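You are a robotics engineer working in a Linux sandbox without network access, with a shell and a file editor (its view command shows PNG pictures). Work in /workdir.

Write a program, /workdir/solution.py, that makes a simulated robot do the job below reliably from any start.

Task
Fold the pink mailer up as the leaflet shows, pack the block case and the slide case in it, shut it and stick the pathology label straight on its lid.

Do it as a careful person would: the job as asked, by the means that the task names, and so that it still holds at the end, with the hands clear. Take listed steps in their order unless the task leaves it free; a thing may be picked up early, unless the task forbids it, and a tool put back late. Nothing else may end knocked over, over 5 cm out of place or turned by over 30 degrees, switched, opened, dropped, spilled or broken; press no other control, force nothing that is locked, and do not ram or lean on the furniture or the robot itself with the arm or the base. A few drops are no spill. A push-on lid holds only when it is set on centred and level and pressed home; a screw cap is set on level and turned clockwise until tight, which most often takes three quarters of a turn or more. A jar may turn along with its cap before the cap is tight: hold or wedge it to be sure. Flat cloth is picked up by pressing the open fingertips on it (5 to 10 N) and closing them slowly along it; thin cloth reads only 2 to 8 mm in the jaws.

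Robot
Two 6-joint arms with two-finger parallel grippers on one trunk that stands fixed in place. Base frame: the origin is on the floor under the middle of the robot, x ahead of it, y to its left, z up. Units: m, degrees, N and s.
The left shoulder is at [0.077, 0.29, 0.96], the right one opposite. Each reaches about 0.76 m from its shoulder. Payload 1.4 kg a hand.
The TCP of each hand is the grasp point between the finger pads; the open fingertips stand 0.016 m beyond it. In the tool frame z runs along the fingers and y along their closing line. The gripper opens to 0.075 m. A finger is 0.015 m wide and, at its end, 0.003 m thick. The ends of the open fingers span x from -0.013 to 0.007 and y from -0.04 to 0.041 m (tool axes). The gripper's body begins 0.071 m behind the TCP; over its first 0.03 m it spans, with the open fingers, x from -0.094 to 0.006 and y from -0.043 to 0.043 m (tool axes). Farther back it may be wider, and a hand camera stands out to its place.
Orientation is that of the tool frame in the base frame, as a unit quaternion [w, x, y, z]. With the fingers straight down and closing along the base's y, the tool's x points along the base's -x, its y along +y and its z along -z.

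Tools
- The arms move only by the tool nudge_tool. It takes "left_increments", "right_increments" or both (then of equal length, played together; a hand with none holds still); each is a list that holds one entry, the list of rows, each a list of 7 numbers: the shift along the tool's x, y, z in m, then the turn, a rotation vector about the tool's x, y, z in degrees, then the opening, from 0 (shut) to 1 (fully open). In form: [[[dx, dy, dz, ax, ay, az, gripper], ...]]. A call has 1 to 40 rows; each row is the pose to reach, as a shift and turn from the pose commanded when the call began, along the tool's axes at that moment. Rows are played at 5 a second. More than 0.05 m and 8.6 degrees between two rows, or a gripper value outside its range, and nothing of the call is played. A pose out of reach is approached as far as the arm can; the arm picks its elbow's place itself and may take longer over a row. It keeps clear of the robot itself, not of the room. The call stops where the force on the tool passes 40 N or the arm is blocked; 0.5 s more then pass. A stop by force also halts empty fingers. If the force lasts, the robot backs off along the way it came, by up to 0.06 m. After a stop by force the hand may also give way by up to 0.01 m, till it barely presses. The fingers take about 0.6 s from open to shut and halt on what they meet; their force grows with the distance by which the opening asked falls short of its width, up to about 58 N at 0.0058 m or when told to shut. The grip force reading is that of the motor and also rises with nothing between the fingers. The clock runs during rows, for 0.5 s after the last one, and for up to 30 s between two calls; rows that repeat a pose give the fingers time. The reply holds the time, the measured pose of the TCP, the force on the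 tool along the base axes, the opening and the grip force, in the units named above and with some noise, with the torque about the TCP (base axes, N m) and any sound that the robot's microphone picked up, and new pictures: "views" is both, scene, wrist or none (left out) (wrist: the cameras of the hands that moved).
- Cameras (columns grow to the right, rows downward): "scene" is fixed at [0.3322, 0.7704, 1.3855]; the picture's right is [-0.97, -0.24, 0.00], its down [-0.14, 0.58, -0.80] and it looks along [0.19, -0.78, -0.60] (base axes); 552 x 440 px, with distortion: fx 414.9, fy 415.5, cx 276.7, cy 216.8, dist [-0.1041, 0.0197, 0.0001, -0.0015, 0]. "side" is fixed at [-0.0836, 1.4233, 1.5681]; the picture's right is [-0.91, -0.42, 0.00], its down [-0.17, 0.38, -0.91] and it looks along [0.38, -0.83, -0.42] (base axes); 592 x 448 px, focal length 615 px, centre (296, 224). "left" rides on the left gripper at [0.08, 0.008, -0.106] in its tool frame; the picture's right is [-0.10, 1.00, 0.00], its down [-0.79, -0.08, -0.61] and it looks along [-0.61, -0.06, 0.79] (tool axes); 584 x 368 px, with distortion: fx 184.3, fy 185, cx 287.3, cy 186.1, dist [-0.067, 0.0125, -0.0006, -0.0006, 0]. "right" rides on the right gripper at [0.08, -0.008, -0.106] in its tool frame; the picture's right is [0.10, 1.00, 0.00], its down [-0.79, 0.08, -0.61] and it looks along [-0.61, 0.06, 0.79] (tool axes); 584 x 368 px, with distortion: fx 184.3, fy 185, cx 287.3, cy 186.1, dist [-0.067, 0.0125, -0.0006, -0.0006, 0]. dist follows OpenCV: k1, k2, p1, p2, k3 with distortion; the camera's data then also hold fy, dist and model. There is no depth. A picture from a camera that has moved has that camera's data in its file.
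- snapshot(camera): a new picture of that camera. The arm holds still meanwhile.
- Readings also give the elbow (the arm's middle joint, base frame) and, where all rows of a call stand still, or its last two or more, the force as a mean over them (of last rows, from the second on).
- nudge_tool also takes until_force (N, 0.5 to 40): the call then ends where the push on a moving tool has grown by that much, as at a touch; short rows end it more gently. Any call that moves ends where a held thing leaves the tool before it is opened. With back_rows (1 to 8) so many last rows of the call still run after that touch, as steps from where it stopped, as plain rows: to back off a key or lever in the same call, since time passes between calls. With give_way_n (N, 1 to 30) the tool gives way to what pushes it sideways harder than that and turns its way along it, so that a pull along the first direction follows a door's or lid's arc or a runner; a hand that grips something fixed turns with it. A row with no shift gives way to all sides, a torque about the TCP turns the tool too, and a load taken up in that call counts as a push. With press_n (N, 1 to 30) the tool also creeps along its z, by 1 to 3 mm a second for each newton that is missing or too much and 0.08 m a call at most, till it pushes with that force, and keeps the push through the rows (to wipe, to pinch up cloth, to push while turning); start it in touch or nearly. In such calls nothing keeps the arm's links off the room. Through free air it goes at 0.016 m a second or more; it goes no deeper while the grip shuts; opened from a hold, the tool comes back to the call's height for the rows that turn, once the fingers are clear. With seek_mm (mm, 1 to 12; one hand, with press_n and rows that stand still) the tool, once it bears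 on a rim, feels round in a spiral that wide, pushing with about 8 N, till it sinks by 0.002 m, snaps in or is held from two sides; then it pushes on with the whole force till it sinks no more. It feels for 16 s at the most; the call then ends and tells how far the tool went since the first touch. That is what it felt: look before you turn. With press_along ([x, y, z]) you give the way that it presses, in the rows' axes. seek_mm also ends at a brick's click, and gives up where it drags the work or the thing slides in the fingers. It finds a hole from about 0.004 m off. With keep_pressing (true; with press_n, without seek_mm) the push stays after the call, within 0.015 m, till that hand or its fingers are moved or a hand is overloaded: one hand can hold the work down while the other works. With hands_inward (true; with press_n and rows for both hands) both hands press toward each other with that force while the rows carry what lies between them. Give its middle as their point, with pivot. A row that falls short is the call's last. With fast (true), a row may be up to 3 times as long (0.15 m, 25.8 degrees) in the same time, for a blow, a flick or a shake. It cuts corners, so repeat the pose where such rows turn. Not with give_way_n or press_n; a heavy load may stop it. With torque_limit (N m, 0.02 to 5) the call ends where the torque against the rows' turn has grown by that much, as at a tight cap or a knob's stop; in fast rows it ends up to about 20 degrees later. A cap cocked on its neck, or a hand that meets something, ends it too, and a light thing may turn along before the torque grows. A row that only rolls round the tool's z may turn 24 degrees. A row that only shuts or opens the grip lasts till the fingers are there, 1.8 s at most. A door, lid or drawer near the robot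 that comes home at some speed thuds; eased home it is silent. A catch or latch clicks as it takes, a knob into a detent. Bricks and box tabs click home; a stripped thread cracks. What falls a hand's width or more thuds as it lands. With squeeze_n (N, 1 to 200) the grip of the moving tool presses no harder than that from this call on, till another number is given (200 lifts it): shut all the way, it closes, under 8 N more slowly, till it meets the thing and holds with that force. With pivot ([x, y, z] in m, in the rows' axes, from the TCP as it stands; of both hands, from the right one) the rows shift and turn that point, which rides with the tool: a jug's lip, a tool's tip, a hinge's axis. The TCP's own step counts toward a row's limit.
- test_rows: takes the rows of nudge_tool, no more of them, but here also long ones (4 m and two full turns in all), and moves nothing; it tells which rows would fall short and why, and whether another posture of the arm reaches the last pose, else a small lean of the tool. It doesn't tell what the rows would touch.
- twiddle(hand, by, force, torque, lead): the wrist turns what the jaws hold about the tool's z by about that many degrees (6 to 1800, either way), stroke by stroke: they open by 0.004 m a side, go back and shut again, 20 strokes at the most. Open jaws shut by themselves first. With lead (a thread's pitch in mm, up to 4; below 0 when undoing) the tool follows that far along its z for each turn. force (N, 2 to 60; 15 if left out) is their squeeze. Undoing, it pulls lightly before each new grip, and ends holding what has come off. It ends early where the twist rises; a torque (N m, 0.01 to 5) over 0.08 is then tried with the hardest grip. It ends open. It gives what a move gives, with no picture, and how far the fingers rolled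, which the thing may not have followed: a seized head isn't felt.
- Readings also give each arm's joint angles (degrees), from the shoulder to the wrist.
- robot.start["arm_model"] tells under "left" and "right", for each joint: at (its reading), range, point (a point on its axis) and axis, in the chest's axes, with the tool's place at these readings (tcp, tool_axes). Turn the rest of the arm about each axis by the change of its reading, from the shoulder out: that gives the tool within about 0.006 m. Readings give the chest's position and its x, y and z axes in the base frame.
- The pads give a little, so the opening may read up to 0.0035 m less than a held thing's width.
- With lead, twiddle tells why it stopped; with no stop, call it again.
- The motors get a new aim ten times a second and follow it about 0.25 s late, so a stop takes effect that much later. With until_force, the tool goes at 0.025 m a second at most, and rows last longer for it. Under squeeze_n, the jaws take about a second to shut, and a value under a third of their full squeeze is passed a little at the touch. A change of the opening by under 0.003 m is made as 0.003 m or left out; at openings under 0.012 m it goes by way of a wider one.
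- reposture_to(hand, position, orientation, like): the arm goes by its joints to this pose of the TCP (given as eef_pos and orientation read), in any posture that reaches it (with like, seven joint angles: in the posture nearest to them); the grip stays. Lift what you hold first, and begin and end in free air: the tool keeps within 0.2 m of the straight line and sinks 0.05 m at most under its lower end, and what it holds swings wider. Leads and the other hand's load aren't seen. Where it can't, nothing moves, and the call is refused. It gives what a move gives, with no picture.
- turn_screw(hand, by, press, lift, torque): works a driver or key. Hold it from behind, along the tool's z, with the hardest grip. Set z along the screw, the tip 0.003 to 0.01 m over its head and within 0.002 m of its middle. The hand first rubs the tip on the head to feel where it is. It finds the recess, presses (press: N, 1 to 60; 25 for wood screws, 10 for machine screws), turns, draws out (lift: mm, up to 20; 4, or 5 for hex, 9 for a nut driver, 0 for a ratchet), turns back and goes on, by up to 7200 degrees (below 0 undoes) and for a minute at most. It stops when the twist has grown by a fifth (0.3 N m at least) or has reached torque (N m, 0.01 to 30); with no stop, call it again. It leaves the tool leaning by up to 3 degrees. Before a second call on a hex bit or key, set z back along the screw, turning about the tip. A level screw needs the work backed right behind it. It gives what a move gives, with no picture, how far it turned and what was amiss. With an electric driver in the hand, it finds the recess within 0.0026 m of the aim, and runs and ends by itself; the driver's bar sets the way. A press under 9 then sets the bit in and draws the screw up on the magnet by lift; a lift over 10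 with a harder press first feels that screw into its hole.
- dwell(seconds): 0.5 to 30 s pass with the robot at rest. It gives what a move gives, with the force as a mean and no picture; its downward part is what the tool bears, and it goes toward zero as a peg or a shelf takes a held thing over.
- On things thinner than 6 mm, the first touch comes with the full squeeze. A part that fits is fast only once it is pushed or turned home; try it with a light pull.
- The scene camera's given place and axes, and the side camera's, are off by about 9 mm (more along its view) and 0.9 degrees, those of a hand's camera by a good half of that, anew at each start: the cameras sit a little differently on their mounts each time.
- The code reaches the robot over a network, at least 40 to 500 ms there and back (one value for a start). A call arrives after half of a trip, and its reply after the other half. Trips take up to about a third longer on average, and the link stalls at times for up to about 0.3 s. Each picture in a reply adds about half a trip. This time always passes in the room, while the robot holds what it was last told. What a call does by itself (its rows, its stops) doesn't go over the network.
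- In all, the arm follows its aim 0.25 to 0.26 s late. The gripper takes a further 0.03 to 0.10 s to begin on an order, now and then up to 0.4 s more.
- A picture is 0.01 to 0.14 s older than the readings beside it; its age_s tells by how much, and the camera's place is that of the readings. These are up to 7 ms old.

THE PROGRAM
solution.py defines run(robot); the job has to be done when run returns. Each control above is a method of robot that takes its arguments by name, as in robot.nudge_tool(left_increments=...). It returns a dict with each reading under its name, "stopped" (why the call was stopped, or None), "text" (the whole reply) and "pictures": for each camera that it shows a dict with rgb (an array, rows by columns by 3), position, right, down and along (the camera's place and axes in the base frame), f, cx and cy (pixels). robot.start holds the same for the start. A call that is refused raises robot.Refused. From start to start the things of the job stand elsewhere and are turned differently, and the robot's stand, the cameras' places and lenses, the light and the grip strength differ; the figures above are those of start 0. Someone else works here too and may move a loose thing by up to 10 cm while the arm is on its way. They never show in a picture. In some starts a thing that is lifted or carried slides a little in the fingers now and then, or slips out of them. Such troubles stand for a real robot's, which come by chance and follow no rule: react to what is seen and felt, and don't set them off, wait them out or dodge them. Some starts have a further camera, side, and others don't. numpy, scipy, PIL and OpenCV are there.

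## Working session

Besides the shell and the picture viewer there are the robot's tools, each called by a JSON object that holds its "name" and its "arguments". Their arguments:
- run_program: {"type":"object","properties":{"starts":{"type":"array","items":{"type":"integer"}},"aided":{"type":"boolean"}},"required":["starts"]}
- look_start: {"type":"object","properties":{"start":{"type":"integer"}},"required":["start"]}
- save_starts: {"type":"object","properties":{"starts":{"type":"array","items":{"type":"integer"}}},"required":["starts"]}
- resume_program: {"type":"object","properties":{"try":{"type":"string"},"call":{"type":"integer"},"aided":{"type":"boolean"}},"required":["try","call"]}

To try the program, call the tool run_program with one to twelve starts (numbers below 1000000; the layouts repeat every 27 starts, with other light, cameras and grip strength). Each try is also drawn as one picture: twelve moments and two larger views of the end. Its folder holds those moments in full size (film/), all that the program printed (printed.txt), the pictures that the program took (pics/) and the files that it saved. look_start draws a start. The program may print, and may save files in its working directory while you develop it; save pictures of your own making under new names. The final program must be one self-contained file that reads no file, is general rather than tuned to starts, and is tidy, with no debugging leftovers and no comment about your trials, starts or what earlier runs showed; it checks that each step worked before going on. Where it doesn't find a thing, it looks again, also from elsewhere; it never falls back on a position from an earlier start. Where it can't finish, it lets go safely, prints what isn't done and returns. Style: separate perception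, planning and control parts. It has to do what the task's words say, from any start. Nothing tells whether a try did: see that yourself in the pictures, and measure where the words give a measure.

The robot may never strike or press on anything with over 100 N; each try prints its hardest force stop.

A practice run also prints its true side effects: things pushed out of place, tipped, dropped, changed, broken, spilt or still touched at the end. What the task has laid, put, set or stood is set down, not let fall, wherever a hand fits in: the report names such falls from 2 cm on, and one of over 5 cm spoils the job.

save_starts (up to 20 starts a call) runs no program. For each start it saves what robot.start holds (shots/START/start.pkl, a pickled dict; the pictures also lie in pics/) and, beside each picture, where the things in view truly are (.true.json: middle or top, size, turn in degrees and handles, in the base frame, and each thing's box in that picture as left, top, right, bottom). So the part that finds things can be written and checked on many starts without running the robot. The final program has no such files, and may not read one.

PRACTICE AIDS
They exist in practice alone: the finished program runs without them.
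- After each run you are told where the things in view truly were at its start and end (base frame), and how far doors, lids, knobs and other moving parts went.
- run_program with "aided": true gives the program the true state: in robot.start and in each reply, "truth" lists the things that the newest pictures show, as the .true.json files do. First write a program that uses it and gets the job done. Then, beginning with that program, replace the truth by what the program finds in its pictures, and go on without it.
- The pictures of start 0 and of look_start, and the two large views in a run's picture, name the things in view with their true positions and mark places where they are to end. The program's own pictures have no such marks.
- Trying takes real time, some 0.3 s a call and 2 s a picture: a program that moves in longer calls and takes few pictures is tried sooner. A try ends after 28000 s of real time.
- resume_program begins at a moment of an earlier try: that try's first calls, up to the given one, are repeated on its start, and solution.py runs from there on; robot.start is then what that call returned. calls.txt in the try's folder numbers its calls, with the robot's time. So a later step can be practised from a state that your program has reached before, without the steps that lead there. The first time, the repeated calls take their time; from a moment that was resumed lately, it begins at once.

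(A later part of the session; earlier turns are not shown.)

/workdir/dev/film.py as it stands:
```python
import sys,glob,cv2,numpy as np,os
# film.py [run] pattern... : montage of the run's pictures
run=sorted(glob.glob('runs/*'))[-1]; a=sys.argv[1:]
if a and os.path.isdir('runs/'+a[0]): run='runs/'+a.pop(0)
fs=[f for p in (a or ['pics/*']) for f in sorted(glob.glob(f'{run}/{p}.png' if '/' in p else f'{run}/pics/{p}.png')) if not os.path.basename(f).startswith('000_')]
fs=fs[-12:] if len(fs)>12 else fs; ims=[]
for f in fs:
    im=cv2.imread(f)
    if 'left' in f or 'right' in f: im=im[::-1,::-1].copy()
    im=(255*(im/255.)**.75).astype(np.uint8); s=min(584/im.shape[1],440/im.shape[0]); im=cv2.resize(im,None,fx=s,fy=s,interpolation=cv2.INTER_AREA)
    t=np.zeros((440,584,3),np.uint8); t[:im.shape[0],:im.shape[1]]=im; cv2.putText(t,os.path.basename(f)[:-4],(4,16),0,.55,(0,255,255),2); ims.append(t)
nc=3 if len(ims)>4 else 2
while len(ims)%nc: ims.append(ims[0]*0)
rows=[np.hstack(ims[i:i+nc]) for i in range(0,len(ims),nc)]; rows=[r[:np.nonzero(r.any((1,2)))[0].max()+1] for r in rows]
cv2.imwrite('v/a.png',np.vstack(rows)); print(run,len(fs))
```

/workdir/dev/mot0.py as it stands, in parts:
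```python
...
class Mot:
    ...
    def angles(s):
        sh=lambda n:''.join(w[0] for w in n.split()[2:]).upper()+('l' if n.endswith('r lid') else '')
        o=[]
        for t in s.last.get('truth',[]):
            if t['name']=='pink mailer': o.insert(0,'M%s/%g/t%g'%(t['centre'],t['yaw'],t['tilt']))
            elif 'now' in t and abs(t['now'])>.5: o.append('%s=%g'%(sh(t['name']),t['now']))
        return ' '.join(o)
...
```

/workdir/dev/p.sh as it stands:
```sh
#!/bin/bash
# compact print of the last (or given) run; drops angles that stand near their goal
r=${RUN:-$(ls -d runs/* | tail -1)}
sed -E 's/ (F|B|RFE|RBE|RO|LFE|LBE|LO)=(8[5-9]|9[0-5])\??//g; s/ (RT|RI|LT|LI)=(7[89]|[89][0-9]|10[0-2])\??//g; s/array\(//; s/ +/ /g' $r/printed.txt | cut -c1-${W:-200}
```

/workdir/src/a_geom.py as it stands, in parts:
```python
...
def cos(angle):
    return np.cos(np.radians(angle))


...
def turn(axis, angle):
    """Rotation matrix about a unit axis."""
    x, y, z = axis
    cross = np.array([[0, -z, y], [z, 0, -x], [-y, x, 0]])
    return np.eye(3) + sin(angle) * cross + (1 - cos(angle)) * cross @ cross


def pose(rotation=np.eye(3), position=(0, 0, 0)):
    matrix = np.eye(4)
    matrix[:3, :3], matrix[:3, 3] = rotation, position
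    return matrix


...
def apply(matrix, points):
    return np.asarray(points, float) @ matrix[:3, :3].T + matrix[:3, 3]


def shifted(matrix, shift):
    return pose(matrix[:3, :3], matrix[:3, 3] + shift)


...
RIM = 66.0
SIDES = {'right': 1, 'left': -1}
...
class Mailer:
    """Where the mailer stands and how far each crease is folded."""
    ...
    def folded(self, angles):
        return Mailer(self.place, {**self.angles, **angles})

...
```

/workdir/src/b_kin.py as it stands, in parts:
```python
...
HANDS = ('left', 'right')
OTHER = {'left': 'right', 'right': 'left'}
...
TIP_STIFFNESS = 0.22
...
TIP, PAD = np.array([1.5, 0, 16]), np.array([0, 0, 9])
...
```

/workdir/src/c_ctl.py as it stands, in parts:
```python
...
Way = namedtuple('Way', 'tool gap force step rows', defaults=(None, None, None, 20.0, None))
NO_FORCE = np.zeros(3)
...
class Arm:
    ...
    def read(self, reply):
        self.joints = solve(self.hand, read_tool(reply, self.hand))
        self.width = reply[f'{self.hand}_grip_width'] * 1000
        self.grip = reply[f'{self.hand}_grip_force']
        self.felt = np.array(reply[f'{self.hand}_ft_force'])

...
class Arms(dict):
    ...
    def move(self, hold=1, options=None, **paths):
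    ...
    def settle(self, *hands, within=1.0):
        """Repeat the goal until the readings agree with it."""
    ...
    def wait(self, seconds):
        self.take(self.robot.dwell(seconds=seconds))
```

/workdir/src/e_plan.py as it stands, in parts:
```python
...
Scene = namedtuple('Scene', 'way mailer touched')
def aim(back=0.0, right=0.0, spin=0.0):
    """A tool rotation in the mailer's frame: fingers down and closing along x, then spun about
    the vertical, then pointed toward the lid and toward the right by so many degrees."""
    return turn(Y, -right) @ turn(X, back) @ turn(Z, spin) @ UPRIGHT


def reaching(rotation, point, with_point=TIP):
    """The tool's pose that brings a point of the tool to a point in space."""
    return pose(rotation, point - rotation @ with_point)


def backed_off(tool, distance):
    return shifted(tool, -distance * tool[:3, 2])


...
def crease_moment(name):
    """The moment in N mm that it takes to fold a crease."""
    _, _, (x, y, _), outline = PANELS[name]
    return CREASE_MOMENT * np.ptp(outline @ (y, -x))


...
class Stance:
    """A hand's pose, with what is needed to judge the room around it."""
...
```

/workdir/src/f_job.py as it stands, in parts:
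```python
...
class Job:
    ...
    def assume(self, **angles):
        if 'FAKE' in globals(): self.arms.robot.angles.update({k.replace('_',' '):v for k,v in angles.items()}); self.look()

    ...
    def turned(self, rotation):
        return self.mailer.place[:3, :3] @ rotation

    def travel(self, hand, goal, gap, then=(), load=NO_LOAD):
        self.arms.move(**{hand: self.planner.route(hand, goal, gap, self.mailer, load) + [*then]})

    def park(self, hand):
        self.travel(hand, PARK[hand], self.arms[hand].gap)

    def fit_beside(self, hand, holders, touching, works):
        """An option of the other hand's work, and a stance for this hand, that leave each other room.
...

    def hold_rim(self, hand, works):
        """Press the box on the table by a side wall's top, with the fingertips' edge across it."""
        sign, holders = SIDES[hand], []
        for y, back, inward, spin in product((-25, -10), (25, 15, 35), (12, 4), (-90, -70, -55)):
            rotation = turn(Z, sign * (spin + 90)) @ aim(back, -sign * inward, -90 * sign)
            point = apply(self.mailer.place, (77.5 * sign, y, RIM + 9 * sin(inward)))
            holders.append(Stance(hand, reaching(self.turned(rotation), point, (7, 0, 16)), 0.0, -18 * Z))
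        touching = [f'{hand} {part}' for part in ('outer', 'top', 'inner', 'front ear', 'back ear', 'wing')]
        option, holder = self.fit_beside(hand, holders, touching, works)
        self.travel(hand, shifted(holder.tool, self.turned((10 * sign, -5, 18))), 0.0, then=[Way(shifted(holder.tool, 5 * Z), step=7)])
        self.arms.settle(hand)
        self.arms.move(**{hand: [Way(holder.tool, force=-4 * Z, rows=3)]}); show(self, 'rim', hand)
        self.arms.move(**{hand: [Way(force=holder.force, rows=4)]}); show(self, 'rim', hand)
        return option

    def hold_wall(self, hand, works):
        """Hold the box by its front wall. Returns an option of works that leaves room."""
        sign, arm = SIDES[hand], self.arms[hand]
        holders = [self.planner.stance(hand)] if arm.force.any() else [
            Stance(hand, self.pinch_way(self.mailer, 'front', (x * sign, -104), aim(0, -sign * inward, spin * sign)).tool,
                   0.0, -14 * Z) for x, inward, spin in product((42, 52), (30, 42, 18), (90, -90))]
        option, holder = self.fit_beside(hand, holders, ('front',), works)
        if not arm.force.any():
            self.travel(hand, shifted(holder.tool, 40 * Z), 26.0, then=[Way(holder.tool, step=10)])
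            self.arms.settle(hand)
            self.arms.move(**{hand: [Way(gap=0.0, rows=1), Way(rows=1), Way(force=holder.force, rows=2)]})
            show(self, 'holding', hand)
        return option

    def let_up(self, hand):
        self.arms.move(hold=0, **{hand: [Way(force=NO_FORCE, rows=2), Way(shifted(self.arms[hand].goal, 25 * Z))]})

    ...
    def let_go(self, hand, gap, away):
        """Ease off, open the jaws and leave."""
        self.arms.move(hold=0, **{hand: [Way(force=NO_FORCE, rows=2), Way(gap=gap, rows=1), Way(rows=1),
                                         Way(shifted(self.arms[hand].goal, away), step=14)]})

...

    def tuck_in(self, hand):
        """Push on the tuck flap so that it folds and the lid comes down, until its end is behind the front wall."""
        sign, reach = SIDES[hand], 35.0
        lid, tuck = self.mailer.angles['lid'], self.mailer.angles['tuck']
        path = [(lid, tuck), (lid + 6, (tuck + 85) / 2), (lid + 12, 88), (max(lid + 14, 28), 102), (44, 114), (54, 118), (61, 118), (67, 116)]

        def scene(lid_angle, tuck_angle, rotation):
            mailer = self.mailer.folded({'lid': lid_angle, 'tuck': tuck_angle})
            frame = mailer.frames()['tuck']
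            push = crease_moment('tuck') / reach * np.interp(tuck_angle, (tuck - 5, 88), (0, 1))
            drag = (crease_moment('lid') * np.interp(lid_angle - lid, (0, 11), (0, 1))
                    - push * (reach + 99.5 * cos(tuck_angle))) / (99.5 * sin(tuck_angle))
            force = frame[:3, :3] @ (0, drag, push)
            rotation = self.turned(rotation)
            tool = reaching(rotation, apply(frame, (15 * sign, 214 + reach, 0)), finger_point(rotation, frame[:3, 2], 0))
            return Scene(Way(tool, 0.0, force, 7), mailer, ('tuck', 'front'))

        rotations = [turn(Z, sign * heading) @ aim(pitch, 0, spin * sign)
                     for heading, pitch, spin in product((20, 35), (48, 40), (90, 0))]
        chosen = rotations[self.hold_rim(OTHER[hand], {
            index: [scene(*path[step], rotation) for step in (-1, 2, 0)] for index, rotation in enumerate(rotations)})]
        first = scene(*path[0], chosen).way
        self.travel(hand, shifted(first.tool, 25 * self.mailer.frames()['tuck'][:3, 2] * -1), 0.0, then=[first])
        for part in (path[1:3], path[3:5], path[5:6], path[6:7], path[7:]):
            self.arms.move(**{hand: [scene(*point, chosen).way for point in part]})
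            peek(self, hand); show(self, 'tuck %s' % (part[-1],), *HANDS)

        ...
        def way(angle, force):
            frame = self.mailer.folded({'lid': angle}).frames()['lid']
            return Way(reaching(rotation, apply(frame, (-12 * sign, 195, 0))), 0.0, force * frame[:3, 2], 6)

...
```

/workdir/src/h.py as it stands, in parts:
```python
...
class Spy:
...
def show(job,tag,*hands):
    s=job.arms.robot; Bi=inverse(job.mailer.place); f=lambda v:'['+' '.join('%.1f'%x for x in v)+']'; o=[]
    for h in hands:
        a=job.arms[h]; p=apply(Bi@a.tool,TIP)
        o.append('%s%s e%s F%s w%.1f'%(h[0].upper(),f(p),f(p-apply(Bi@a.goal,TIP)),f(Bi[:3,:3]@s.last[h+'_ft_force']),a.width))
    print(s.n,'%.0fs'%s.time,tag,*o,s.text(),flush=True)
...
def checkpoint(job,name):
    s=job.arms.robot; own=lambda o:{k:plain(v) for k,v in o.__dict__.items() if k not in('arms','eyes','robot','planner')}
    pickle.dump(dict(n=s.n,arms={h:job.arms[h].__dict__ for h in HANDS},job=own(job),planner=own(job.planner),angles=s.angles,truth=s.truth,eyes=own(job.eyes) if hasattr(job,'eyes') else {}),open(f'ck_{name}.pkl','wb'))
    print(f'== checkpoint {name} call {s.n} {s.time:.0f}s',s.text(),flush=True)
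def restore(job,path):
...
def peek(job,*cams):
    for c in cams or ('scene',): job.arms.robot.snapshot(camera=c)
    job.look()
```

{"name": "resume_program", "arguments": {"try": "048_start20", "call": 211, "aided": true}}

```text
start 20: the program crashed; ended at 635 s after 49 calls; force stops 0; side effects: post box right roll is still touched; picture: runs/049_start20/film.png
truly, at the start (base frame, m): pink mailer middle [0.389, 0.033, 0.741], turned -87.0 degrees; block case middle [0.563, -0.236, 0.758], turned -87.0 degrees; pink mailer inside top [0.393, 0.034, 0.743], turned -87.0 degrees; slide case middle [0.491, -0.24, 0.757], turned -87.0 degrees; pathology label middle [0.664, -0.231, 0.823], turned -87.0 degrees; pink mailer front wall middle [0.306, 0.029, 0.741], turned to 0.0 degrees (shut 90.0, open 0.0); pink mailer left front ear middle [0.303, 0.132, 0.741], turned to -0.0 degrees (shut 90.0, open 0.0); pink mailer right front ear middle [0.312, -0.073, 0.741], turned to -0.0 degrees (shut 90.0, open 0.0); pink mailer left outer wall middle [0.384, 0.148, 0.741], turned to -0.0 degrees (shut 90.0, open 0.0); pink mailer right outer wall middle [0.395, -0.081, 0.741], turned to -0.0 degrees (shut 90.0, open 0.0); pink mailer right inner wall middle [0.398, -0.15, 0.741], turned to -0.0 degrees (shut 90.0, open 0.0); pink mailer left wall top middle [0.382, 0.183, 0.741], turned to -0.0 degrees (shut 90.0, open 0.0); pink mailer right wall top middle [0.396, -0.116, 0.741], turned to -0.0 degrees (shut 90.0, open 0.0); pink mailer back wall middle [0.472, 0.037, 0.741], turned to -0.0 degrees (shut 90.0, open 0.0); pink mailer left inner wall middle [0.38, 0.217, 0.741], turned to -0.0 degrees (shut 90.0, open 0.0); pink mailer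 left back ear middle [0.466, 0.14, 0.741], turned to 0.0 degrees (shut 90.0, open 0.0)
truly, at the end (base frame, m): pink mailer middle [0.409, 0.066, 0.741], turned -92.0 degrees; block case middle [0.409, 0.041, 0.753], turned 178.0 degrees; pink mailer inside top [0.413, 0.066, 0.743], turned -92.0 degrees; slide case middle [0.412, 0.092, 0.752], turned 177.0 degrees; pathology label middle [0.664, -0.231, 0.823], turned -87.0 degrees; pink mailer right wall top middle [0.407, -0.014, 0.805], turned to 84.0 degrees (shut 90.0, open 0.0); pink mailer right front ear middle [0.377, -0.013, 0.772], turned to 90.1 degrees (shut 90.0, open 0.0); pink mailer right lid wing middle [0.418, -0.004, 0.842], turned to 95.1 degrees (shut 90.0, open 0.0); pink mailer right outer wall middle [0.406, -0.017, 0.773], turned to 90.4 degrees (shut 90.0, open 0.0); pink mailer front wall middle [0.357, 0.067, 0.773], turned to 89.5 degrees (shut 90.0, open 0.0); pink mailer right inner wall middle [0.407, -0.01, 0.774], turned to 95.3 degrees (shut 90.0, open 0.0); pink mailer left wall top middle [0.411, 0.146, 0.805], turned to 79.3 degrees (shut 90.0, open 0.0); pink mailer left lid wing middle [0.422, 0.133, 0.842], turned to 100.9 degrees (shut 90.0, open 0.0); pink mailer left front ear middle [0.382, 0.147, 0.772], turned to 89.5 degrees (shut 90.0, open 0.0); pink mailer left inner wall middle [0.411, 0.142, 0.775], turned to 99.9 degrees (shut 90.0, open 0.0); pink mailer lid middle [0.441, 0.065, 0.851], turned to 21.8 degrees (shut 90.0, open 0.0)
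truly, parts that move: pink mailer front wall turns from 90 (shut) to 0 (open) degrees: 0 at the start, 0 to 89.7 on the way, 89.5 at the end; pink mailer left front ear turns from 90 (shut) to 0 (open) degrees: -0 at the start, -0 to 89.5 on the way, 89.5 at the end; pink mailer right front ear turns from 90 (shut) to 0 (open) degrees: -0 at the start, -0 to 90.1 on the way, 90.1 at the end; pink mailer left outer wall turns from 90 (shut) to 0 (open) degrees: -0 at the start, -0 to 89.7 on the way, 89.7 at the end; pink mailer right outer wall turns from 90 (shut) to 0 (open) degrees: -0 at the start, -0 to 90.4 on the way, 90.4 at the end; pink mailer right inner wall turns from 90 (shut) to 0 (open) degrees: -0 at the start, -0 to 95.3 on the way, 95.3 at the end; pink mailer left wall top turns from 90 (shut) to 0 (open) degrees: -0 at the start, -0 to 79.3 on the way, 79.3 at the end; pink mailer right wall top turns from 90 (shut) to 0 (open) degrees: -0 at the start, -0 to 84 on the way, 84 at the end
=90? LO=90 LT=79 LI=100 LW=101
   choose 11 [4] (0, array([ 60.,  23.,  20.,  86.,  40.,  38., 270., 280.,  11.]))
248 615s rim R[86.0 -26.9 61.2] e[4.1 -5.0 -5.5] F[1.3 -0.8 6.5] w0.0 M(409 66 1|-92 t0) F=90 B=89 Tk=44 RFE=90? RBE=89? RO=90 RT=84 RI=95 RW=95 LFE=90? LBE=90? LO=90 LT=79 LI=100 LW=101
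249 616s rim R[89.7 -30.4 55.7] e[7.8 -8.5 -11.1] F[1.5 -1.9 18.9] w0.0 M(409 66 1|-92 t0) F=90 B=89 Tk=44 RFE=90? RBE=89? RO=90 RT=84 RI=95 RW=95 LFE=90? LBE=90? LO=90 LT=79 LI=100 LW=101
252 625s tuck (10.6, 88) L[-19.8 -4.1 148.6] e[-8.3 -4.6 -12.7] F[-1.2 -0.0 5.0] w0.0 R[89.5 -30.7 55.6] e[7.6 -8.8 -11.2] F[1.2 -1.2 19.7] w0.0 M(409 66 1|-92 t0) F=90 B=91 Lid=16 Tk=97 RFE=90 RBE=89? RO=90 RT=84 RI=95 RW=95 LFE=90? LBE=90? LO=90? LT=79 LI=100 LW=101
254 629s tuck (44, 114) L[-20.8 -42.9 88.3] e[-9.3 -4.3 -12.4] F[0.3 -1.6 2.2] w0.0 R[89.5 -30.7 55.6] e[7.6 -8.8 -11.2] F[2.0 -1.0 20.4] w0.0 M(409 66 1|-92 t0) F=90 B=91? Lid=44 Tk=111 RFE=90? RBE=89? RO=90 RT=84 RI=95 RW=95 LFE=90 LBE=90? LO=90 LT=79 LI=100 LW=101
256 631s tuck (54, 118) L[-22.1 -39.3 77.5] e[-10.6 2.3 -7.5] F[-0.4 -0.1 0.7] w0.0 R[89.4 -30.7 55.6] e[7.5 -8.8 -11.2] F[1.9 -2.4 19.2] w0.0 M(409 66 1|-92 t0) F=90 B=91? Lid=22 Tk=62 RFE=90? RBE=89? RO=90 RT=84 RI=95 RW=95 LFE=90? LBE=90? LO=90 LT=79 LI=100 LW=101
258 633s tuck (61, 118) L[-21.2 -36.4 72.6] e[-9.8 7.2 -1.5] F[0.6 0.2 1.4] w0.0 R[89.4 -30.8 55.6] e[7.5 -8.9 -11.2] F[1.7 -1.5 20.2] w0.0 M(409 66 1|-92 t0) F=90 B=91? Lid=22 Tk=62 RFE=90? RBE=89? RO=90 RT=84 RI=95 RW=95 LFE=90 LBE=90? LO=90? LT=79 LI=100 LW=101
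260 635s tuck (67, 116) L[-19.9 -34.7 69.1] e[-8.4 10.9 4.3] F[-0.3 0.1 1.7] w0.0 R[89.4 -30.8 55.6] e[7.5 -8.9 -11.2] F[1.7 -1.8 19.5] w0.0 M(409 66 1|-92 t0) F=90 B=91? Lid=22 Tk=62? RFE=90? RBE=89? RO=90 RT=84 RI=95 RW=95 LFE=90 LBE=90? LO=90 LT=79 LI=100 LW=101
== checkpoint in call 260 635s M(409 66 1|-92 t0) F=90 B=91? Lid=22 Tk=62? RFE=90? RBE=89? RO=90 RT=84 RI=95 RW=95 LFE=90 LBE=90? LO=90 LT=79 LI=100 LW=101
Traceback (most recent call last):
  File "solution.py", line 1248, in run
    job.tuck_in('left'); checkpoint(job,'in'); assert 'FAKE' in globals() or job.mailer.angles['lid']>50
                                                      ^^^^^^^^^^^^^^^^^^^^^^^^^^^^^^^^^^^^^^^^^^^^^^^^^^
AssertionError
```

```bash
cd /workdir && dev/p.sh | head -48
```

```text
 choose 3 [] (0, [110., 114., 20., 59., 5., 3., 185., 176., 21.]))
 bend 37: 27 r 53 load 1.2 213 522s R[121.6 31.0 113.9] e[9.6 3.5 -3.5] F[4.5 1.3 0.0] w0.0 M(408 65 1|-92 t0) Tk=44? RW=23
 bend 49: 53 r 51 load 1.1 214 523s R[104.8 14.5 111.3] e[-0.1 -4.8 -3.9] F[2.6 -0.4 3.3] w0.0 M(409 66 1|-91 t0) Tk=44? RW=52
 bend 75: 86 r 54 load 0.9 215 525s R[79.5 2.1 109.2] e[-8.9 -8.8 -2.0] F[2.4 -1.3 0.7] w0.0 M(409 66 2|-91 t0) Tk=44? RW=83
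 bend 108: 114 r 44 load 0.8 216 527s R[58.7 15.5 116.8] e[-4.4 0.4 5.7] F[3.5 -1.1 0.5] w0.0 M(409 66 1|-91 t0) Tk=44 RW=111
 bend 136: 139 r 42 load 0.7 217 528s R[42.9 29.1 115.9] e[-1.6 2.1 5.4] F[3.0 -1.5 0.9] w0.0 M(409 66 1|-91 t0) Lid=-3 Tk=44 RW=138
 bend 161: 165 r 45 load 0.7 218 530s R[31.6 45.1 114.5] e[0.8 3.9 4.7] F[1.4 -2.3 0.3] w0.0 M(409 66 1|-91 t0) Lid=-4 Tk=44 RW=162
219 530s folded L[-42.3 -53.4 44.9] e[-2.6 -1.0 -2.2] F[0.3 -0.2 11.4] w2.5 R[33.4 43.6 114.5] e[0.8 3.9 4.7] F[1.3 -2.3 0.3] w0.0 M(409 66 1|-91 t0) Lid=-4 Tk=44 RW=162
222 538s released R[109.5 -17.8 121.6] e[0.1 -2.4 -1.4] F[-0.7 1.0 -1.1] w0.0 M(409 66 1|-91 t0) Tk=44? RW=95
== checkpoint rwing call 222 538s M(409 66 1|-91 t0) Tk=44? RW=95
 choose 8 [] (1, [168., 92., 20., 66., 8., 9., 234., 209., 29.]))
230 566s holding R[49.9 -54.7 44.1] e[1.4 -2.9 -3.7] F[-1.6 2.3 11.5] w2.5 M(408 66 2|-91 t0) Tk=44 RW=95
 bend 37: 35 r 54 load 1.0 232 576s L[-122.9 32.5 113.7] e[-5.6 -1.2 -1.8] F[-3.7 0.4 -0.1] w0.0 M(409 66 2|-92 t0) Lid=3 Tk=44? RW=95 LW=29
 bend 57: 68 r 55 load 0.8 233 578s L[-94.8 7.5 105.3] e[6.7 -10.4 -8.5] F[-2.1 0.8 1.4] w0.0 M(409 66 2|-92 t0) Lid=2 Tk=44? RW=95 LW=72
 bend 90: 98 r 49 load 0.7 234 580s L[-71.2 11.1 112.2] e[6.5 -3.4 -1.6] F[-1.7 -0.8 0.9] w0.0 M(409 66 2|-92 t0) Tk=44 RW=95 LW=99
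 bend 120: 122 r 43 load 0.7 235 582s L[-54.8 23.1 115.7] e[1.1 0.8 2.2] F[-1.9 -1.2 1.2] w0.0 M(409 66 2|-92 t0) Tk=44 RW=95 LW=122
 bend 144: 146 r 51 load 0.7 236 583s L[-35.1 30.1 116.3] e[-0.1 3.0 3.2] F[-1.1 -1.1 0.7] w0.0 M(409 66 1|-92 t0) Lid=-3 Tk=44 RW=95 LW=147
 bend 168: 173 r 48 load 0.7 237 585s L[-29.5 50.2 117.9] e[-2.6 5.6 5.6] F[-0.9 -2.0 1.3] w0.0 M(409 66 1|-92 t0) Lid=-5 Tk=44 RW=95 LW=172
238 585s folded L[-30.4 49.7 117.9] e[-2.7 5.5 5.6] F[-0.8 -2.0 1.3] w0.0 R[51.2 -53.8 43.9] e[1.9 -2.9 -3.9] F[-1.4 1.1 11.8] w2.5 M(409 66 1|-92 t0) Lid=-5 Tk=44 RW=95? LW=172
241 594s released L[-114.5 -5.7 129.1] e[-0.9 1.3 3.4] F[1.0 0.7 -1.5] w0.0 M(409 66 2|-92 t0) Tk=44 RW=95 LW=101
== checkpoint lwing call 241 594s M(409 66 2|-92 t0) Tk=44 RW=95 LW=101
 choose 11 [4] (0, [ 60., 23., 20., 86., 40., 38., 270., 280., 11.]))
248 615s rim R[86.0 -26.9 61.2] e[4.1 -5.0 -5.5] F[1.3 -0.8 6.5] w0.0 M(409 66 1|-92 t0) Tk=44 RW=95 LW=101
249 616s rim R[89.7 -30.4 55.7] e[7.8 -8.5 -11.1] F[1.5 -1.9 18.9] w0.0 M(409 66 1|-92 t0) Tk=44 RW=95 LW=101
252 625s tuck (10.6, 88) L[-19.8 -4.1 148.6] e[-8.3 -4.6 -12.7] F[-1.2 -0.0 5.0] w0.0 R[89.5 -30.7 55.6] e[7.6 -8.8 -11.2] F[1.2 -1.2 19.7] w0.0 M(409 66 1|-92 t0) Lid=16 Tk=97 RW=95 LW=101
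254 629s tuck (44, 114) L[-20.8 -42.9 88.3] e[-9.3 -4.3 -12.4] F[0.3 -1.6 2.2] w0.0 R[89.5 -30.7 55.6] e[7.6 -8.8 -11.2] F[2.0 -1.0 20.4] w0.0 M(409 66 1|-92 t0) Lid=44 Tk=111 RW=95 LW=101
256 631s tuck (54, 118) L[-22.1 -39.3 77.5] e[-10.6 2.3 -7.5] F[-0.4 -0.1 0.7] w0.0 R[89.4 -30.7 55.6] e[7.5 -8.8 -11.2] F[1.9 -2.4 19.2] w0.0 M(409 66 1|-92 t0) Lid=22 Tk=62 RW=95 LW=101
258 633s tuck (61, 118) L[-21.2 -36.4 72.6] e[-9.8 7.2 -1.5] F[0.6 0.2 1.4] w0.0 R[89.4 -30.8 55.6] e[7.5 -8.9 -11.2] F[1.7 -1.5 20.2] w0.0 M(409 66 1|-92 t0) Lid=22 Tk=62 RW=95 LW=101
260 635s tuck (67, 116) L[-19.9 -34.7 69.1] e[-8.4 10.9 4.3] F[-0.3 0.1 1.7] w0.0 R[89.4 -30.8 55.6] e[7.5 -8.9 -11.2] F[1.7 -1.8 19.5] w0.0 M(409 66 1|-92 t0) Lid=22 Tk=62? RW=95 LW=101
== checkpoint in call 260 635s M(409 66 1|-92 t0) Lid=22 Tk=62? RW=95 LW=101
Traceback (most recent call last):
 File "solution.py", line 1248, in run
 job.tuck_in('left'); checkpoint(job,'in'); assert 'FAKE' in globals() or job.mailer.angles['lid']>50
 ^^^^^^^^^^^^^^^^^^^^^^^^^^^^^^^^^^^^^^^^^^^^^^^^^^
AssertionError
```

```bash
cd /workdir
python3 - <<'E'
p='/workdir/src/f_job.py'; s=open(p).read()
old=s[s.index("    def hold_rim("):s.index("    def hold_wall(")]
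new='''    def hold_rim(self, hand, works):
        """Press the box on the table by a side wall's top, with the rubber edge of the inner finger."""
        sign, gap = SIDES[hand], 24.0
        holders = [Stance(hand, reaching(self.turned(aim(back, -sign * inward)), apply(self.mailer.place, (78.5 * sign, y, RIM)),
                                         (6, sign * gap / 2, 16)), gap, -18 * Z)
                   for y, back, inward in product((-25, -10), (10, 20), (30, 38, 24))]
        touching = [f'{hand} {part}' for part in ('outer', 'top', 'inner', 'front ear', 'back ear', 'wing')]
        option, holder = self.fit_beside(hand, holders, touching, works)
        self.travel(hand, backed_off(holder.tool, 25), gap, then=[Way(shifted(holder.tool, 5 * Z), step=7)])
        self.arms.settle(hand)
        self.arms.move(**{hand: [Way(shifted(holder.tool, -3 * Z), rows=3)]}); show(self, 'rim', hand)
        self.arms.move(**{hand: [Way(holder.tool, force=holder.force, rows=5)]}); show(self, 'rim', hand)
        return option

'''
s=s.replace(old,new)
old=s[s.index("    def tuck_in("):]
new='''    def follow(self, hand, parts):
        """Play the parts of a path, and after each make up for the force that was misjudged."""
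        arm, extra = self.arms[hand], NO_FORCE
        for ways in parts:
            self.arms.move(hold=0, **{hand: [way._replace(force=way.force + extra) for way in ways]})
            extra = np.clip(extra + 0.5 * TIP_STIFFNESS * (apply(arm.goal, TIP) - apply(arm.tool, TIP)), -3, 3)
            peek(self, hand); show(self, 'follow %s' % extra, *HANDS)

    def shut_lid(self, hand):
        """Straddle the tuck flap's crease, one fingertip on the flap and one on the lid, lead the flap
        in behind the front wall and press the lid home."""
        sign, on_tuck, on_lid = SIDES[hand], 34.0, 22.0
        lid, tuck = self.mailer.angles['lid'], self.mailer.angles['tuck']

        def scene(lid_angle, tuck_angle, inward, press=None):
            mailer = self.mailer.folded({'lid': lid_angle, 'tuck': tuck_angle})
            frames = Mailer(pose(), mailer.angles).frames()
            front = apply(frames['tuck'], (12 * sign, 214 + on_tuck, 0))
            rear = apply(frames['lid'], (12 * sign, 214 - on_lid, 0))
            pitch, gap = np.degrees(np.arctan2(*(rear - front)[:0:-1])), np.linalg.norm(rear - front)
            push = 0.8 * crease_moment('tuck') / on_tuck * np.interp(tuck_angle, (tuck - 5, 88), (0, 1))
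            bear = (0.9 * crease_moment('lid') - push * (on_tuck + 99.5 * cos(tuck_angle))) / (99.5 - on_lid)
            if press:
                pitch, gap, push, bear = 32, 62.0, 0, press
            elif pitch < 0:
                pitch, gap, bear = 0, np.interp(pitch, (-20, 0), (58, gap)), 0
            rotation = turn(X, pitch) @ aim(0, -sign * inward, 90 * sign)
            point, side = (rear, 1) if press else (front, -1)
            tool = reaching(rotation, point, (4, side * np.sign(rotation[1, 1]) * gap / 2, 16))
            force = push * frames['tuck'][:3, 2] + bear * frames['lid'][:3, 2]
            return Scene(Way(self.mailer.place @ tool, gap, self.turned(force), 7), mailer, ('tuck', 'lid', 'front'))

        inward = self.hold_rim(OTHER[hand], {inward: [scene(66, 116, inward), scene(lid, tuck, inward), scene(90, 90, inward, 8)]
                                             for inward in (25, 35, 15)})
        first = scene(lid, tuck, inward).way
        self.travel(hand, shifted(first.tool, 30 * Z), first.gap, then=[first])
        path = [[(lid + 4, (tuck + 85) / 2), (max(lid + 8, 14), 88)], [(max(lid + 10, 24), 90), (max(lid + 12, 35), 92)],
                [(45, 106)], [(52, 117)], [(60, 118)], [(66, 116)]]
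        self.follow(hand, [[scene(*point, inward).way for point in part] for part in path])
        self.follow(hand, [[scene(angle, 100, inward, press).way] for angle, press in ((68, 3), (78, 4), (87, 5))])
        for press in (6, 12):
            self.arms.move(**{hand: [scene(90, 90, inward, press).way._replace(rows=3)]})
            peek(self, hand); show(self, 'press', hand)
        self.arms.wait(8)
        self.let_up(hand)
        peek(self, hand); show(self, 'free', hand)
'''
s=s.replace(old,new)
open(p,'w').write(s)
E
cat > dev/m1.py <<'E'
def run(robot):
    job=Job(Spy(robot)); restore(job,'049_start20/ck_lwing'); A=job.arms
    job.let_go('right',24,50*Z); job.park('right')
    job.shut_lid('left'); job.assume(lid=90,tuck=90)
    job.let_up('right'); A.wait(10); peek(job,'left'); show(job,'later'); checkpoint(job,'shut')
E
./mk dev/m1.py && timeout 200 python3 dev/fake.py 20 2>&1| cut -c1-170
```

```text
   choose 20 [25] (0, array([ 64.,  31.,  20.,  94.,  40.,  83., 262., 265.,  50.]))
245 15s rim R[89.3 -20.6 57.7] e[-0.0 0.0 0.0] F[0.4 0.4 0.0] w24.0 M(409 66 2|-92 t0) F=90 B=89 Tk=44? RFE=90 RBE=89? RO=90 RT=84 RI=95 RW=95? LFE=90 LBE=90 LO=90 LT=79 
246 17s rim R[89.3 -20.6 60.7] e[0.0 0.0 0.0] F[0.4 0.4 0.0] w24.0 M(409 66 2|-92 t0) F=90 B=89 Tk=44? RFE=90 RBE=89? RO=90 RT=84 RI=95 RW=95? LFE=90 LBE=90 LO=90 LT=79 L
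249 26s follow [-0.  0. -0.] L[-9.7 25.3 157.4] e[0.0 0.0 0.0] F[-1.1 -0.3 0.4] w58.0 R[89.3 -20.6 60.7] e[0.0 0.0 0.0] F[0.4 0.4 0.0] w24.0 M(409 66 2|-92 t0) F=90 B=89 
251 29s follow [-0.  0.  0.] L[-9.7 -10.7 129.8] e[0.0 0.0 -0.0] F[-1.1 -0.3 0.4] w42.0 R[89.3 -20.6 60.7] e[0.0 0.0 0.0] F[0.4 0.4 0.0] w24.0 M(409 66 2|-92 t0) F=90 B=8
253 30s follow [-0.  0. -0.] L[-9.7 -18.1 115.2] e[0.0 -0.0 0.0] F[-1.1 -0.3 0.4] w37.3 R[89.3 -20.6 60.7] e[0.0 0.0 0.0] F[0.4 0.4 0.0] w24.0 M(409 66 2|-92 t0) F=90 B=8
255 31s follow [-0.  0.  0.] L[-9.7 -20.8 105.0] e[-0.0 -0.0 -0.0] F[-1.1 -0.3 0.4] w33.4 R[89.3 -20.6 60.7] e[0.0 0.0 0.0] F[0.4 0.4 0.0] w24.0 M(409 66 2|-92 t0) F=90 B
257 32s follow [ 0. -0.  0.] L[-9.7 -25.4 94.4] e[-0.0 -0.0 0.0] F[-1.1 -0.3 0.4] w33.1 R[89.3 -20.6 60.7] e[0.0 0.0 0.0] F[0.4 0.4 0.0] w24.0 M(409 66 2|-92 t0) F=90 B=8
259 33s follow [ 0. -0.  0.] L[-9.7 -28.7 86.1] e[-0.0 -0.0 -0.0] F[-1.1 -0.3 0.4] w33.8 R[89.3 -20.6 60.7] e[0.0 0.0 0.0] F[0.4 0.4 0.0] w24.0 M(409 66 2|-92 t0) F=90 B=
261 35s follow [ 0. -0.  0.] L[-9.7 -45.2 80.5] e[-0.0 -0.0 -0.0] F[-1.1 -0.3 0.4] w62.0 R[89.3 -20.6 60.7] e[0.0 0.0 0.0] F[0.4 0.4 0.0] w24.0 M(409 66 2|-92 t0) F=90 B=
263 36s follow [ 0. -0.  0.] L[-9.7 -49.6 67.7] e[-0.0 -0.0 -0.0] F[-1.1 -0.3 0.4] w62.0 R[89.3 -20.6 60.7] e[0.0 0.0 0.0] F[0.4 0.4 0.0] w24.0 M(409 66 2|-92 t0) F=90 B=
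265 37s follow [ 0. -0.  0.] L[-9.7 -51.6 55.7] e[0.0 0.0 0.0] F[-1.1 -0.3 0.4] w62.0 R[89.3 -20.6 60.7] e[0.0 0.0 0.0] F[0.4 0.4 0.0] w24.0 M(409 66 2|-92 t0) F=90 B=89 
267 38s press L[-9.7 -51.8 51.7] e[0.0 0.0 0.0] F[-1.1 -0.3 0.4] w62.0 M(409 66 2|-92 t0) F=90 B=89 Tk=44? RFE=90 RBE=89? RO=90 RT=84 RI=95 RW=95? LFE=90 LBE=90 LO=90 LT=
269 40s press L[-9.7 -51.8 51.7] e[0.0 0.0 0.0] F[-1.1 -0.3 0.4] w62.0 M(409 66 2|-92 t0) F=90 B=89 Tk=44? RFE=90 RBE=89? RO=90 RT=84 RI=95 RW=95? LFE=90 LBE=90 LO=90 LT=
272 49s free L[-9.7 -51.8 76.7] e[-0.0 -0.0 -0.0] F[-1.1 -0.3 0.4] w62.0 M(409 66 2|-92 t0) F=90 B=89 Tk=44? RFE=90 RBE=89? RO=90 RT=84 RI=95 RW=95? LFE=90 LBE=90 LO=90 L
275 61s later M(409 66 2|-92 t0) F=90 B=89 Lid=90? Tk=90? RFE=90 RBE=89? RO=90 RT=84 RI=95 RW=95? LFE=90 LBE=90 LO=90 LT=79 LI=100 LW=101?
== checkpoint shut call 275 61s M(409 66 2|-92 t0) F=90 B=89 Lid=90? Tk=90? RFE=90 RBE=89? RO=90 RT=84 RI=95 RW=95? LFE=90 LBE=90 LO=90 LT=79 LI=100 LW=101?
```

{"name": "resume_program", "arguments": {"try": "049_start20", "call": 241, "aided": true}}

```text
start 20: the program ran to its end; ended at 668 s after 36 calls; force stops 0; side effects: post box flap is still touched; picture: runs/050_start20/film.png
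truly, at the start (base frame, m): pink mailer middle [0.389, 0.033, 0.741], turned -87.0 degrees; block case middle [0.563, -0.236, 0.758], turned -87.0 degrees; pink mailer inside top [0.393, 0.034, 0.743], turned -87.0 degrees; slide case middle [0.491, -0.24, 0.757], turned -87.0 degrees; pathology label middle [0.664, -0.231, 0.823], turned -87.0 degrees; pink mailer front wall middle [0.306, 0.029, 0.741], turned to 0.0 degrees (shut 90.0, open 0.0); pink mailer left front ear middle [0.303, 0.132, 0.741], turned to -0.0 degrees (shut 90.0, open 0.0); pink mailer right front ear middle [0.312, -0.073, 0.741], turned to -0.0 degrees (shut 90.0, open 0.0); pink mailer left outer wall middle [0.384, 0.148, 0.741], turned to -0.0 degrees (shut 90.0, open 0.0); pink mailer right outer wall middle [0.395, -0.081, 0.741], turned to -0.0 degrees (shut 90.0, open 0.0); pink mailer right inner wall middle [0.398, -0.15, 0.741], turned to -0.0 degrees (shut 90.0, open 0.0); pink mailer left wall top middle [0.382, 0.183, 0.741], turned to -0.0 degrees (shut 90.0, open 0.0); pink mailer right wall top middle [0.396, -0.116, 0.741], turned to -0.0 degrees (shut 90.0, open 0.0); pink mailer back wall middle [0.472, 0.037, 0.741], turned to -0.0 degrees (shut 90.0, open 0.0); pink mailer left inner wall middle [0.38, 0.217, 0.741], turned to -0.0 degrees (shut 90.0, open 0.0); pink mailer left back ear middle [0.466, 0.14, 0.741], turned to 0.0 degrees (shut 90.0, open 0.0)
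truly, at the end (base frame, m): block case middle [0.421, 0.033, 0.753], turned 168.0 degrees; pink mailer inside top [0.429, 0.058, 0.743], turned -101.0 degrees; slide case middle [0.429, 0.085, 0.752], turned 169.0 degrees; pathology label middle [0.664, -0.231, 0.823], turned -87.0 degrees; pink mailer tuck flap middle [0.361, 0.071, 0.813], turned to 60.4 degrees (shut 90.0, open 0.0); pink mailer right wall top middle [0.409, -0.02, 0.805], turned to 88.5 degrees (shut 90.0, open 0.0); pink mailer right lid wing middle [0.407, -0.01, 0.797], turned to 95.1 degrees (shut 90.0, open 0.0); pink mailer front wall middle [0.374, 0.068, 0.773], turned to 90.6 degrees (shut 90.0, open 0.0); pink mailer lid middle [0.427, 0.058, 0.819], turned to 72.4 degrees (shut 90.0, open 0.0); pink mailer right outer wall middle [0.408, -0.024, 0.773], turned to 89.6 degrees (shut 90.0, open 0.0); pink mailer left lid wing middle [0.434, 0.125, 0.797], turned to 100.9 degrees (shut 90.0, open 0.0); pink mailer left wall top middle [0.44, 0.137, 0.805], turned to 79.3 degrees (shut 90.0, open 0.0); pink mailer left inner wall middle [0.44, 0.133, 0.775], turned to 99.9 degrees (shut 90.0, open 0.0); pink mailer left outer wall middle [0.441, 0.14, 0.773], turned to 89.7 degrees (shut 90.0, open 0.0); pink mailer back wall middle [0.475, 0.048, 0.773], turned to 91.1 degrees (shut 90.0, open 0.0); dispatch board middle [0.613, -0.233, 0.744], turned -87.0 degrees
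truly, parts that move: pink mailer front wall turns from 90 (shut) to 0 (open) degrees: 0 at the start, 0 to 91.2 on the way, 90.6 at the end; pink mailer left front ear turns from 90 (shut) to 0 (open) degrees: -0 at the start, -0 to 89.5 on the way, 89.5 at the end; pink mailer right front ear turns from 90 (shut) to 0 (open) degrees: -0 at the start, -0 to -0 on the way, -0 at the end; pink mailer left outer wall turns from 90 (shut) to 0 (open) degrees: -0 at the start, -0 to 89.7 on the way, 89.7 at the end; pink mailer right outer wall turns from 90 (shut) to 0 (open) degrees: -0 at the start, -0 to 90 on the way, 89.6 at the end; pink mailer right inner wall turns from 90 (shut) to 0 (open) degrees: -0 at the start, -0 to 95.3 on the way, 90.9 at the end; pink mailer left wall top turns from 90 (shut) to 0 (open) degrees: -0 at the start, -0 to 79.3 on the way, 79.3 at the end; pink mailer right wall top turns from 90 (shut) to 0 (open) degrees: -0 at the start, -0 to 88.5 on the way, 88.5 at the end
.7 0.6 0.8] F[-0.4 -1.7 2.1] w33.0 R[93.2 -23.4 54.6] e[5.3 -1.2 -6.1] F[-1.2 0.6 12.2] w25.0 M(418 62 1|-97 t0) F=90 B=91? Lid=57 Tk=95 RFE=90? RBE=89 RO=90 RT=87 RI=93 RW=95 LFE=90 LBE=90? LO=90? LT=79 LI=100? LW=101
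259 632s follow [ 1.6 -1.5  1.8] L[-12.4 -43.0 88.1] e[-1.8 -3.8 -6.2] F[0.1 -3.5 2.8] w33.0 R[92.5 -23.4 54.6] e[5.4 -1.0 -6.1] F[-1.0 0.3 12.3] w25.0 M(421 60 1|-99 t0) F=90 B=91? Lid=64 Tk=94 RFE=90? RBE=89 RO=90 RT=88 RI=92 RW=95 LFE=90 LBE=90? LO=90? LT=79 LI=100? LW=101
261 634s follow [ 0.9 -1.1  1.1] L[-7.9 -39.3 92.3] e[2.2 6.8 6.2] F[0.5 -2.5 3.1] w33.0 R[92.2 -22.7 54.4] e[5.8 -0.1 -6.3] F[0.1 0.3 13.4] w25.3 M(424 58 1|-101 t0) F=91 B=91? Lid=64 Tk=96 RFE=90? RBE=90 RO=90 RT=88 RI=91 RW=95 LFE=90 LBE=90? LO=90? LT=79 LI=100? LW=101
263 636s follow [ 0.7 -0.1  0.8] L[-9.6 -54.7 70.6] e[0.2 -6.1 -7.2] F[0.5 0.9 1.6] w62.2 R[92.3 -22.6 54.4] e[5.9 0.0 -6.3] F[-0.9 0.2 13.0] w25.3 M(424 58 1|-101 t0) F=91 B=91? Lid=76 Tk=58 RFE=90? RBE=90 RO=90 RT=88 RI=91 RW=95 LFE=90 LBE=90? LO=90? LT=79 LI=100? LW=101
265 638s follow [ 1.6 -0.4  1.7] L[-10.9 -61.7 56.6] e[-1.2 -9.2 -8.4] F[0.8 0.7 2.3] w62.2 R[92.3 -22.6 54.4] e[5.9 0.0 -6.3] F[-0.2 0.8 12.9] w25.0 M(424 58 1|-101 t0) F=91 B=91? Lid=84 Tk=55 RFE=90? RBE=90 RO=90 RT=88 RI=91 RW=95 LFE=90 LBE=90? LO=90? LT=79 LI=100? LW=101
267 639s follow [ 1.9 -0.6  1.7] L[-10.5 -57.0 52.7] e[-0.8 -2.9 -0.2] F[-0.5 -3.6 7.4] w62.0 R[92.3 -22.5 54.3] e[5.9 0.1 -6.3] F[-2.0 0.0 11.1] w25.0 M(424 58 1|-101 t0) F=91 B=91? Lid=86 Tk=49 RFE=90? RBE=90 RO=90 RT=88 RI=91 RW=95 LFE=90 LBE=90? LO=90? LT=79 LI=100? LW=101
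269 642s press L[-9.9 -57.4 50.8] e[-0.2 -3.2 2.0] F[-1.8 -6.7 14.0] w62.2 M(424 58 1|-101 t0) F=91 B=91? Lid=86 Tk=50 RFE=90? RBE=90 RO=90 RT=88 RI=91 RW=95 LFE=90 LBE=90? LO=90? LT=79 LI=100? LW=101
271 644s press L[-11.5 -59.1 48.7] e[-1.7 -4.9 -0.1] F[-1.1 -7.3 18.4] w62.5 M(424 58 1|-101 t0) F=91 B=91? Lid=86 Tk=51 RFE=90? RBE=90 RO=90 RT=88 RI=91 RW=95 LFE=90 LBE=90? LO=90? LT=79 LI=100? LW=101
274 654s free L[-9.7 -55.4 77.3] e[-0.1 -0.2 3.5] F[-0.3 0.0 -2.1] w62.0 M(425 58 1|-101 t0) F=91 B=91? Lid=73 Tk=60 RFE=90? RBE=90 RO=90 RT=88 RI=91 RW=95 LFE=90 LBE=90? LO=90? LT=79 LI=100? LW=101
277 668s later M(425 58 1|-101 t0) F=91 B=91? Lid=72 Tk=60 RFE=90? RBE=90 RO=90 RT=88 RI=91 RW=95 LFE=90 LBE=90? LO=90? LT=79 LI=100? LW=101
== checkpoint shut call 277 668s M(425 58 1|-101 t0) F=91 B=91? Lid=72 Tk=60 RFE=90? RBE=90 RO=90 RT=88 RI=91 RW=95 LFE=90 LBE=90? LO=90? LT=79 LI=100? LW=101
```

```bash
cd /workdir && W=230 dev/p.sh | head -8; python3 dev/film.py 050_start20 '*left'
```

```text
 choose 20 [25] (0, [ 64., 31., 20., 94., 40., 83., 262., 265., 50.]))
247 611s rim R[90.6 -21.6 57.7] e[1.3 -1.0 0.0] F[1.0 -1.2 2.3] w24.5 M(409 66 1|-92 t0) Tk=44? RW=95 LW=101
248 613s rim R[93.8 -24.1 54.6] e[4.5 -3.5 -6.1] F[-1.0 -0.8 11.7] w25.3 M(409 66 2|-92 t0) Tk=44? RW=95 LW=101
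251 623s follow [ 0.3 -0.3 0.4] L[-12.5 22.1 153.8] e[-2.7 -3.2 -3.6] F[0.3 1.7 3.7] w58.0 R[93.9 -23.9 54.5] e[4.7 -3.3 -6.1] F[-0.6 0.5 12.7] w25.0 M(409 66 1|-92 t0) Lid=18 Tk=85 RW=95 LW=101
253 626s follow [ 0. -0.6 0.5] L[-12.0 -7.7 128.7] e[-2.3 3.0 -1.2] F[-0.3 0.1 3.7] w41.5 R[93.9 -23.9 54.5] e[4.7 -3.3 -6.1] F[-0.5 0.8 12.3] w25.0 M(409 66 1|-92 t0) Lid=36 Tk=95 RW=95 LW=101
255 628s follow [ 1.3 -0.9 1.2] L[-12.4 -29.9 109.0] e[-2.7 -11.8 -6.2] F[1.1 -1.3 2.6] w38.7 R[94.0 -23.8 54.5] e[4.8 -3.2 -6.1] F[-0.9 0.5 12.6] w25.3 M(409 66 1|-92 t0) Lid=53 Tk=90 RW=95 LW=101
257 630s follow [ 1.2 -1.2 1.1] L[-13.5 -30.4 105.8] e[-2.7 0.6 0.8] F[-0.4 -1.7 2.1] w33.0 R[93.2 -23.4 54.6] e[5.3 -1.2 -6.1] F[-1.2 0.6 12.2] w25.0 M(418 62 1|-97 t0) Lid=57 Tk=95 RW=95 LW=101
259 632s follow [ 1.6 -1.5 1.8] L[-12.4 -43.0 88.1] e[-1.8 -3.8 -6.2] F[0.1 -3.5 2.8] w33.0 R[92.5 -23.4 54.6] e[5.4 -1.0 -6.1] F[-1.0 0.3 12.3] w25.0 M(421 60 1|-99 t0) Lid=64 Tk=94 RW=95 LW=101
runs/050_start20 12
```

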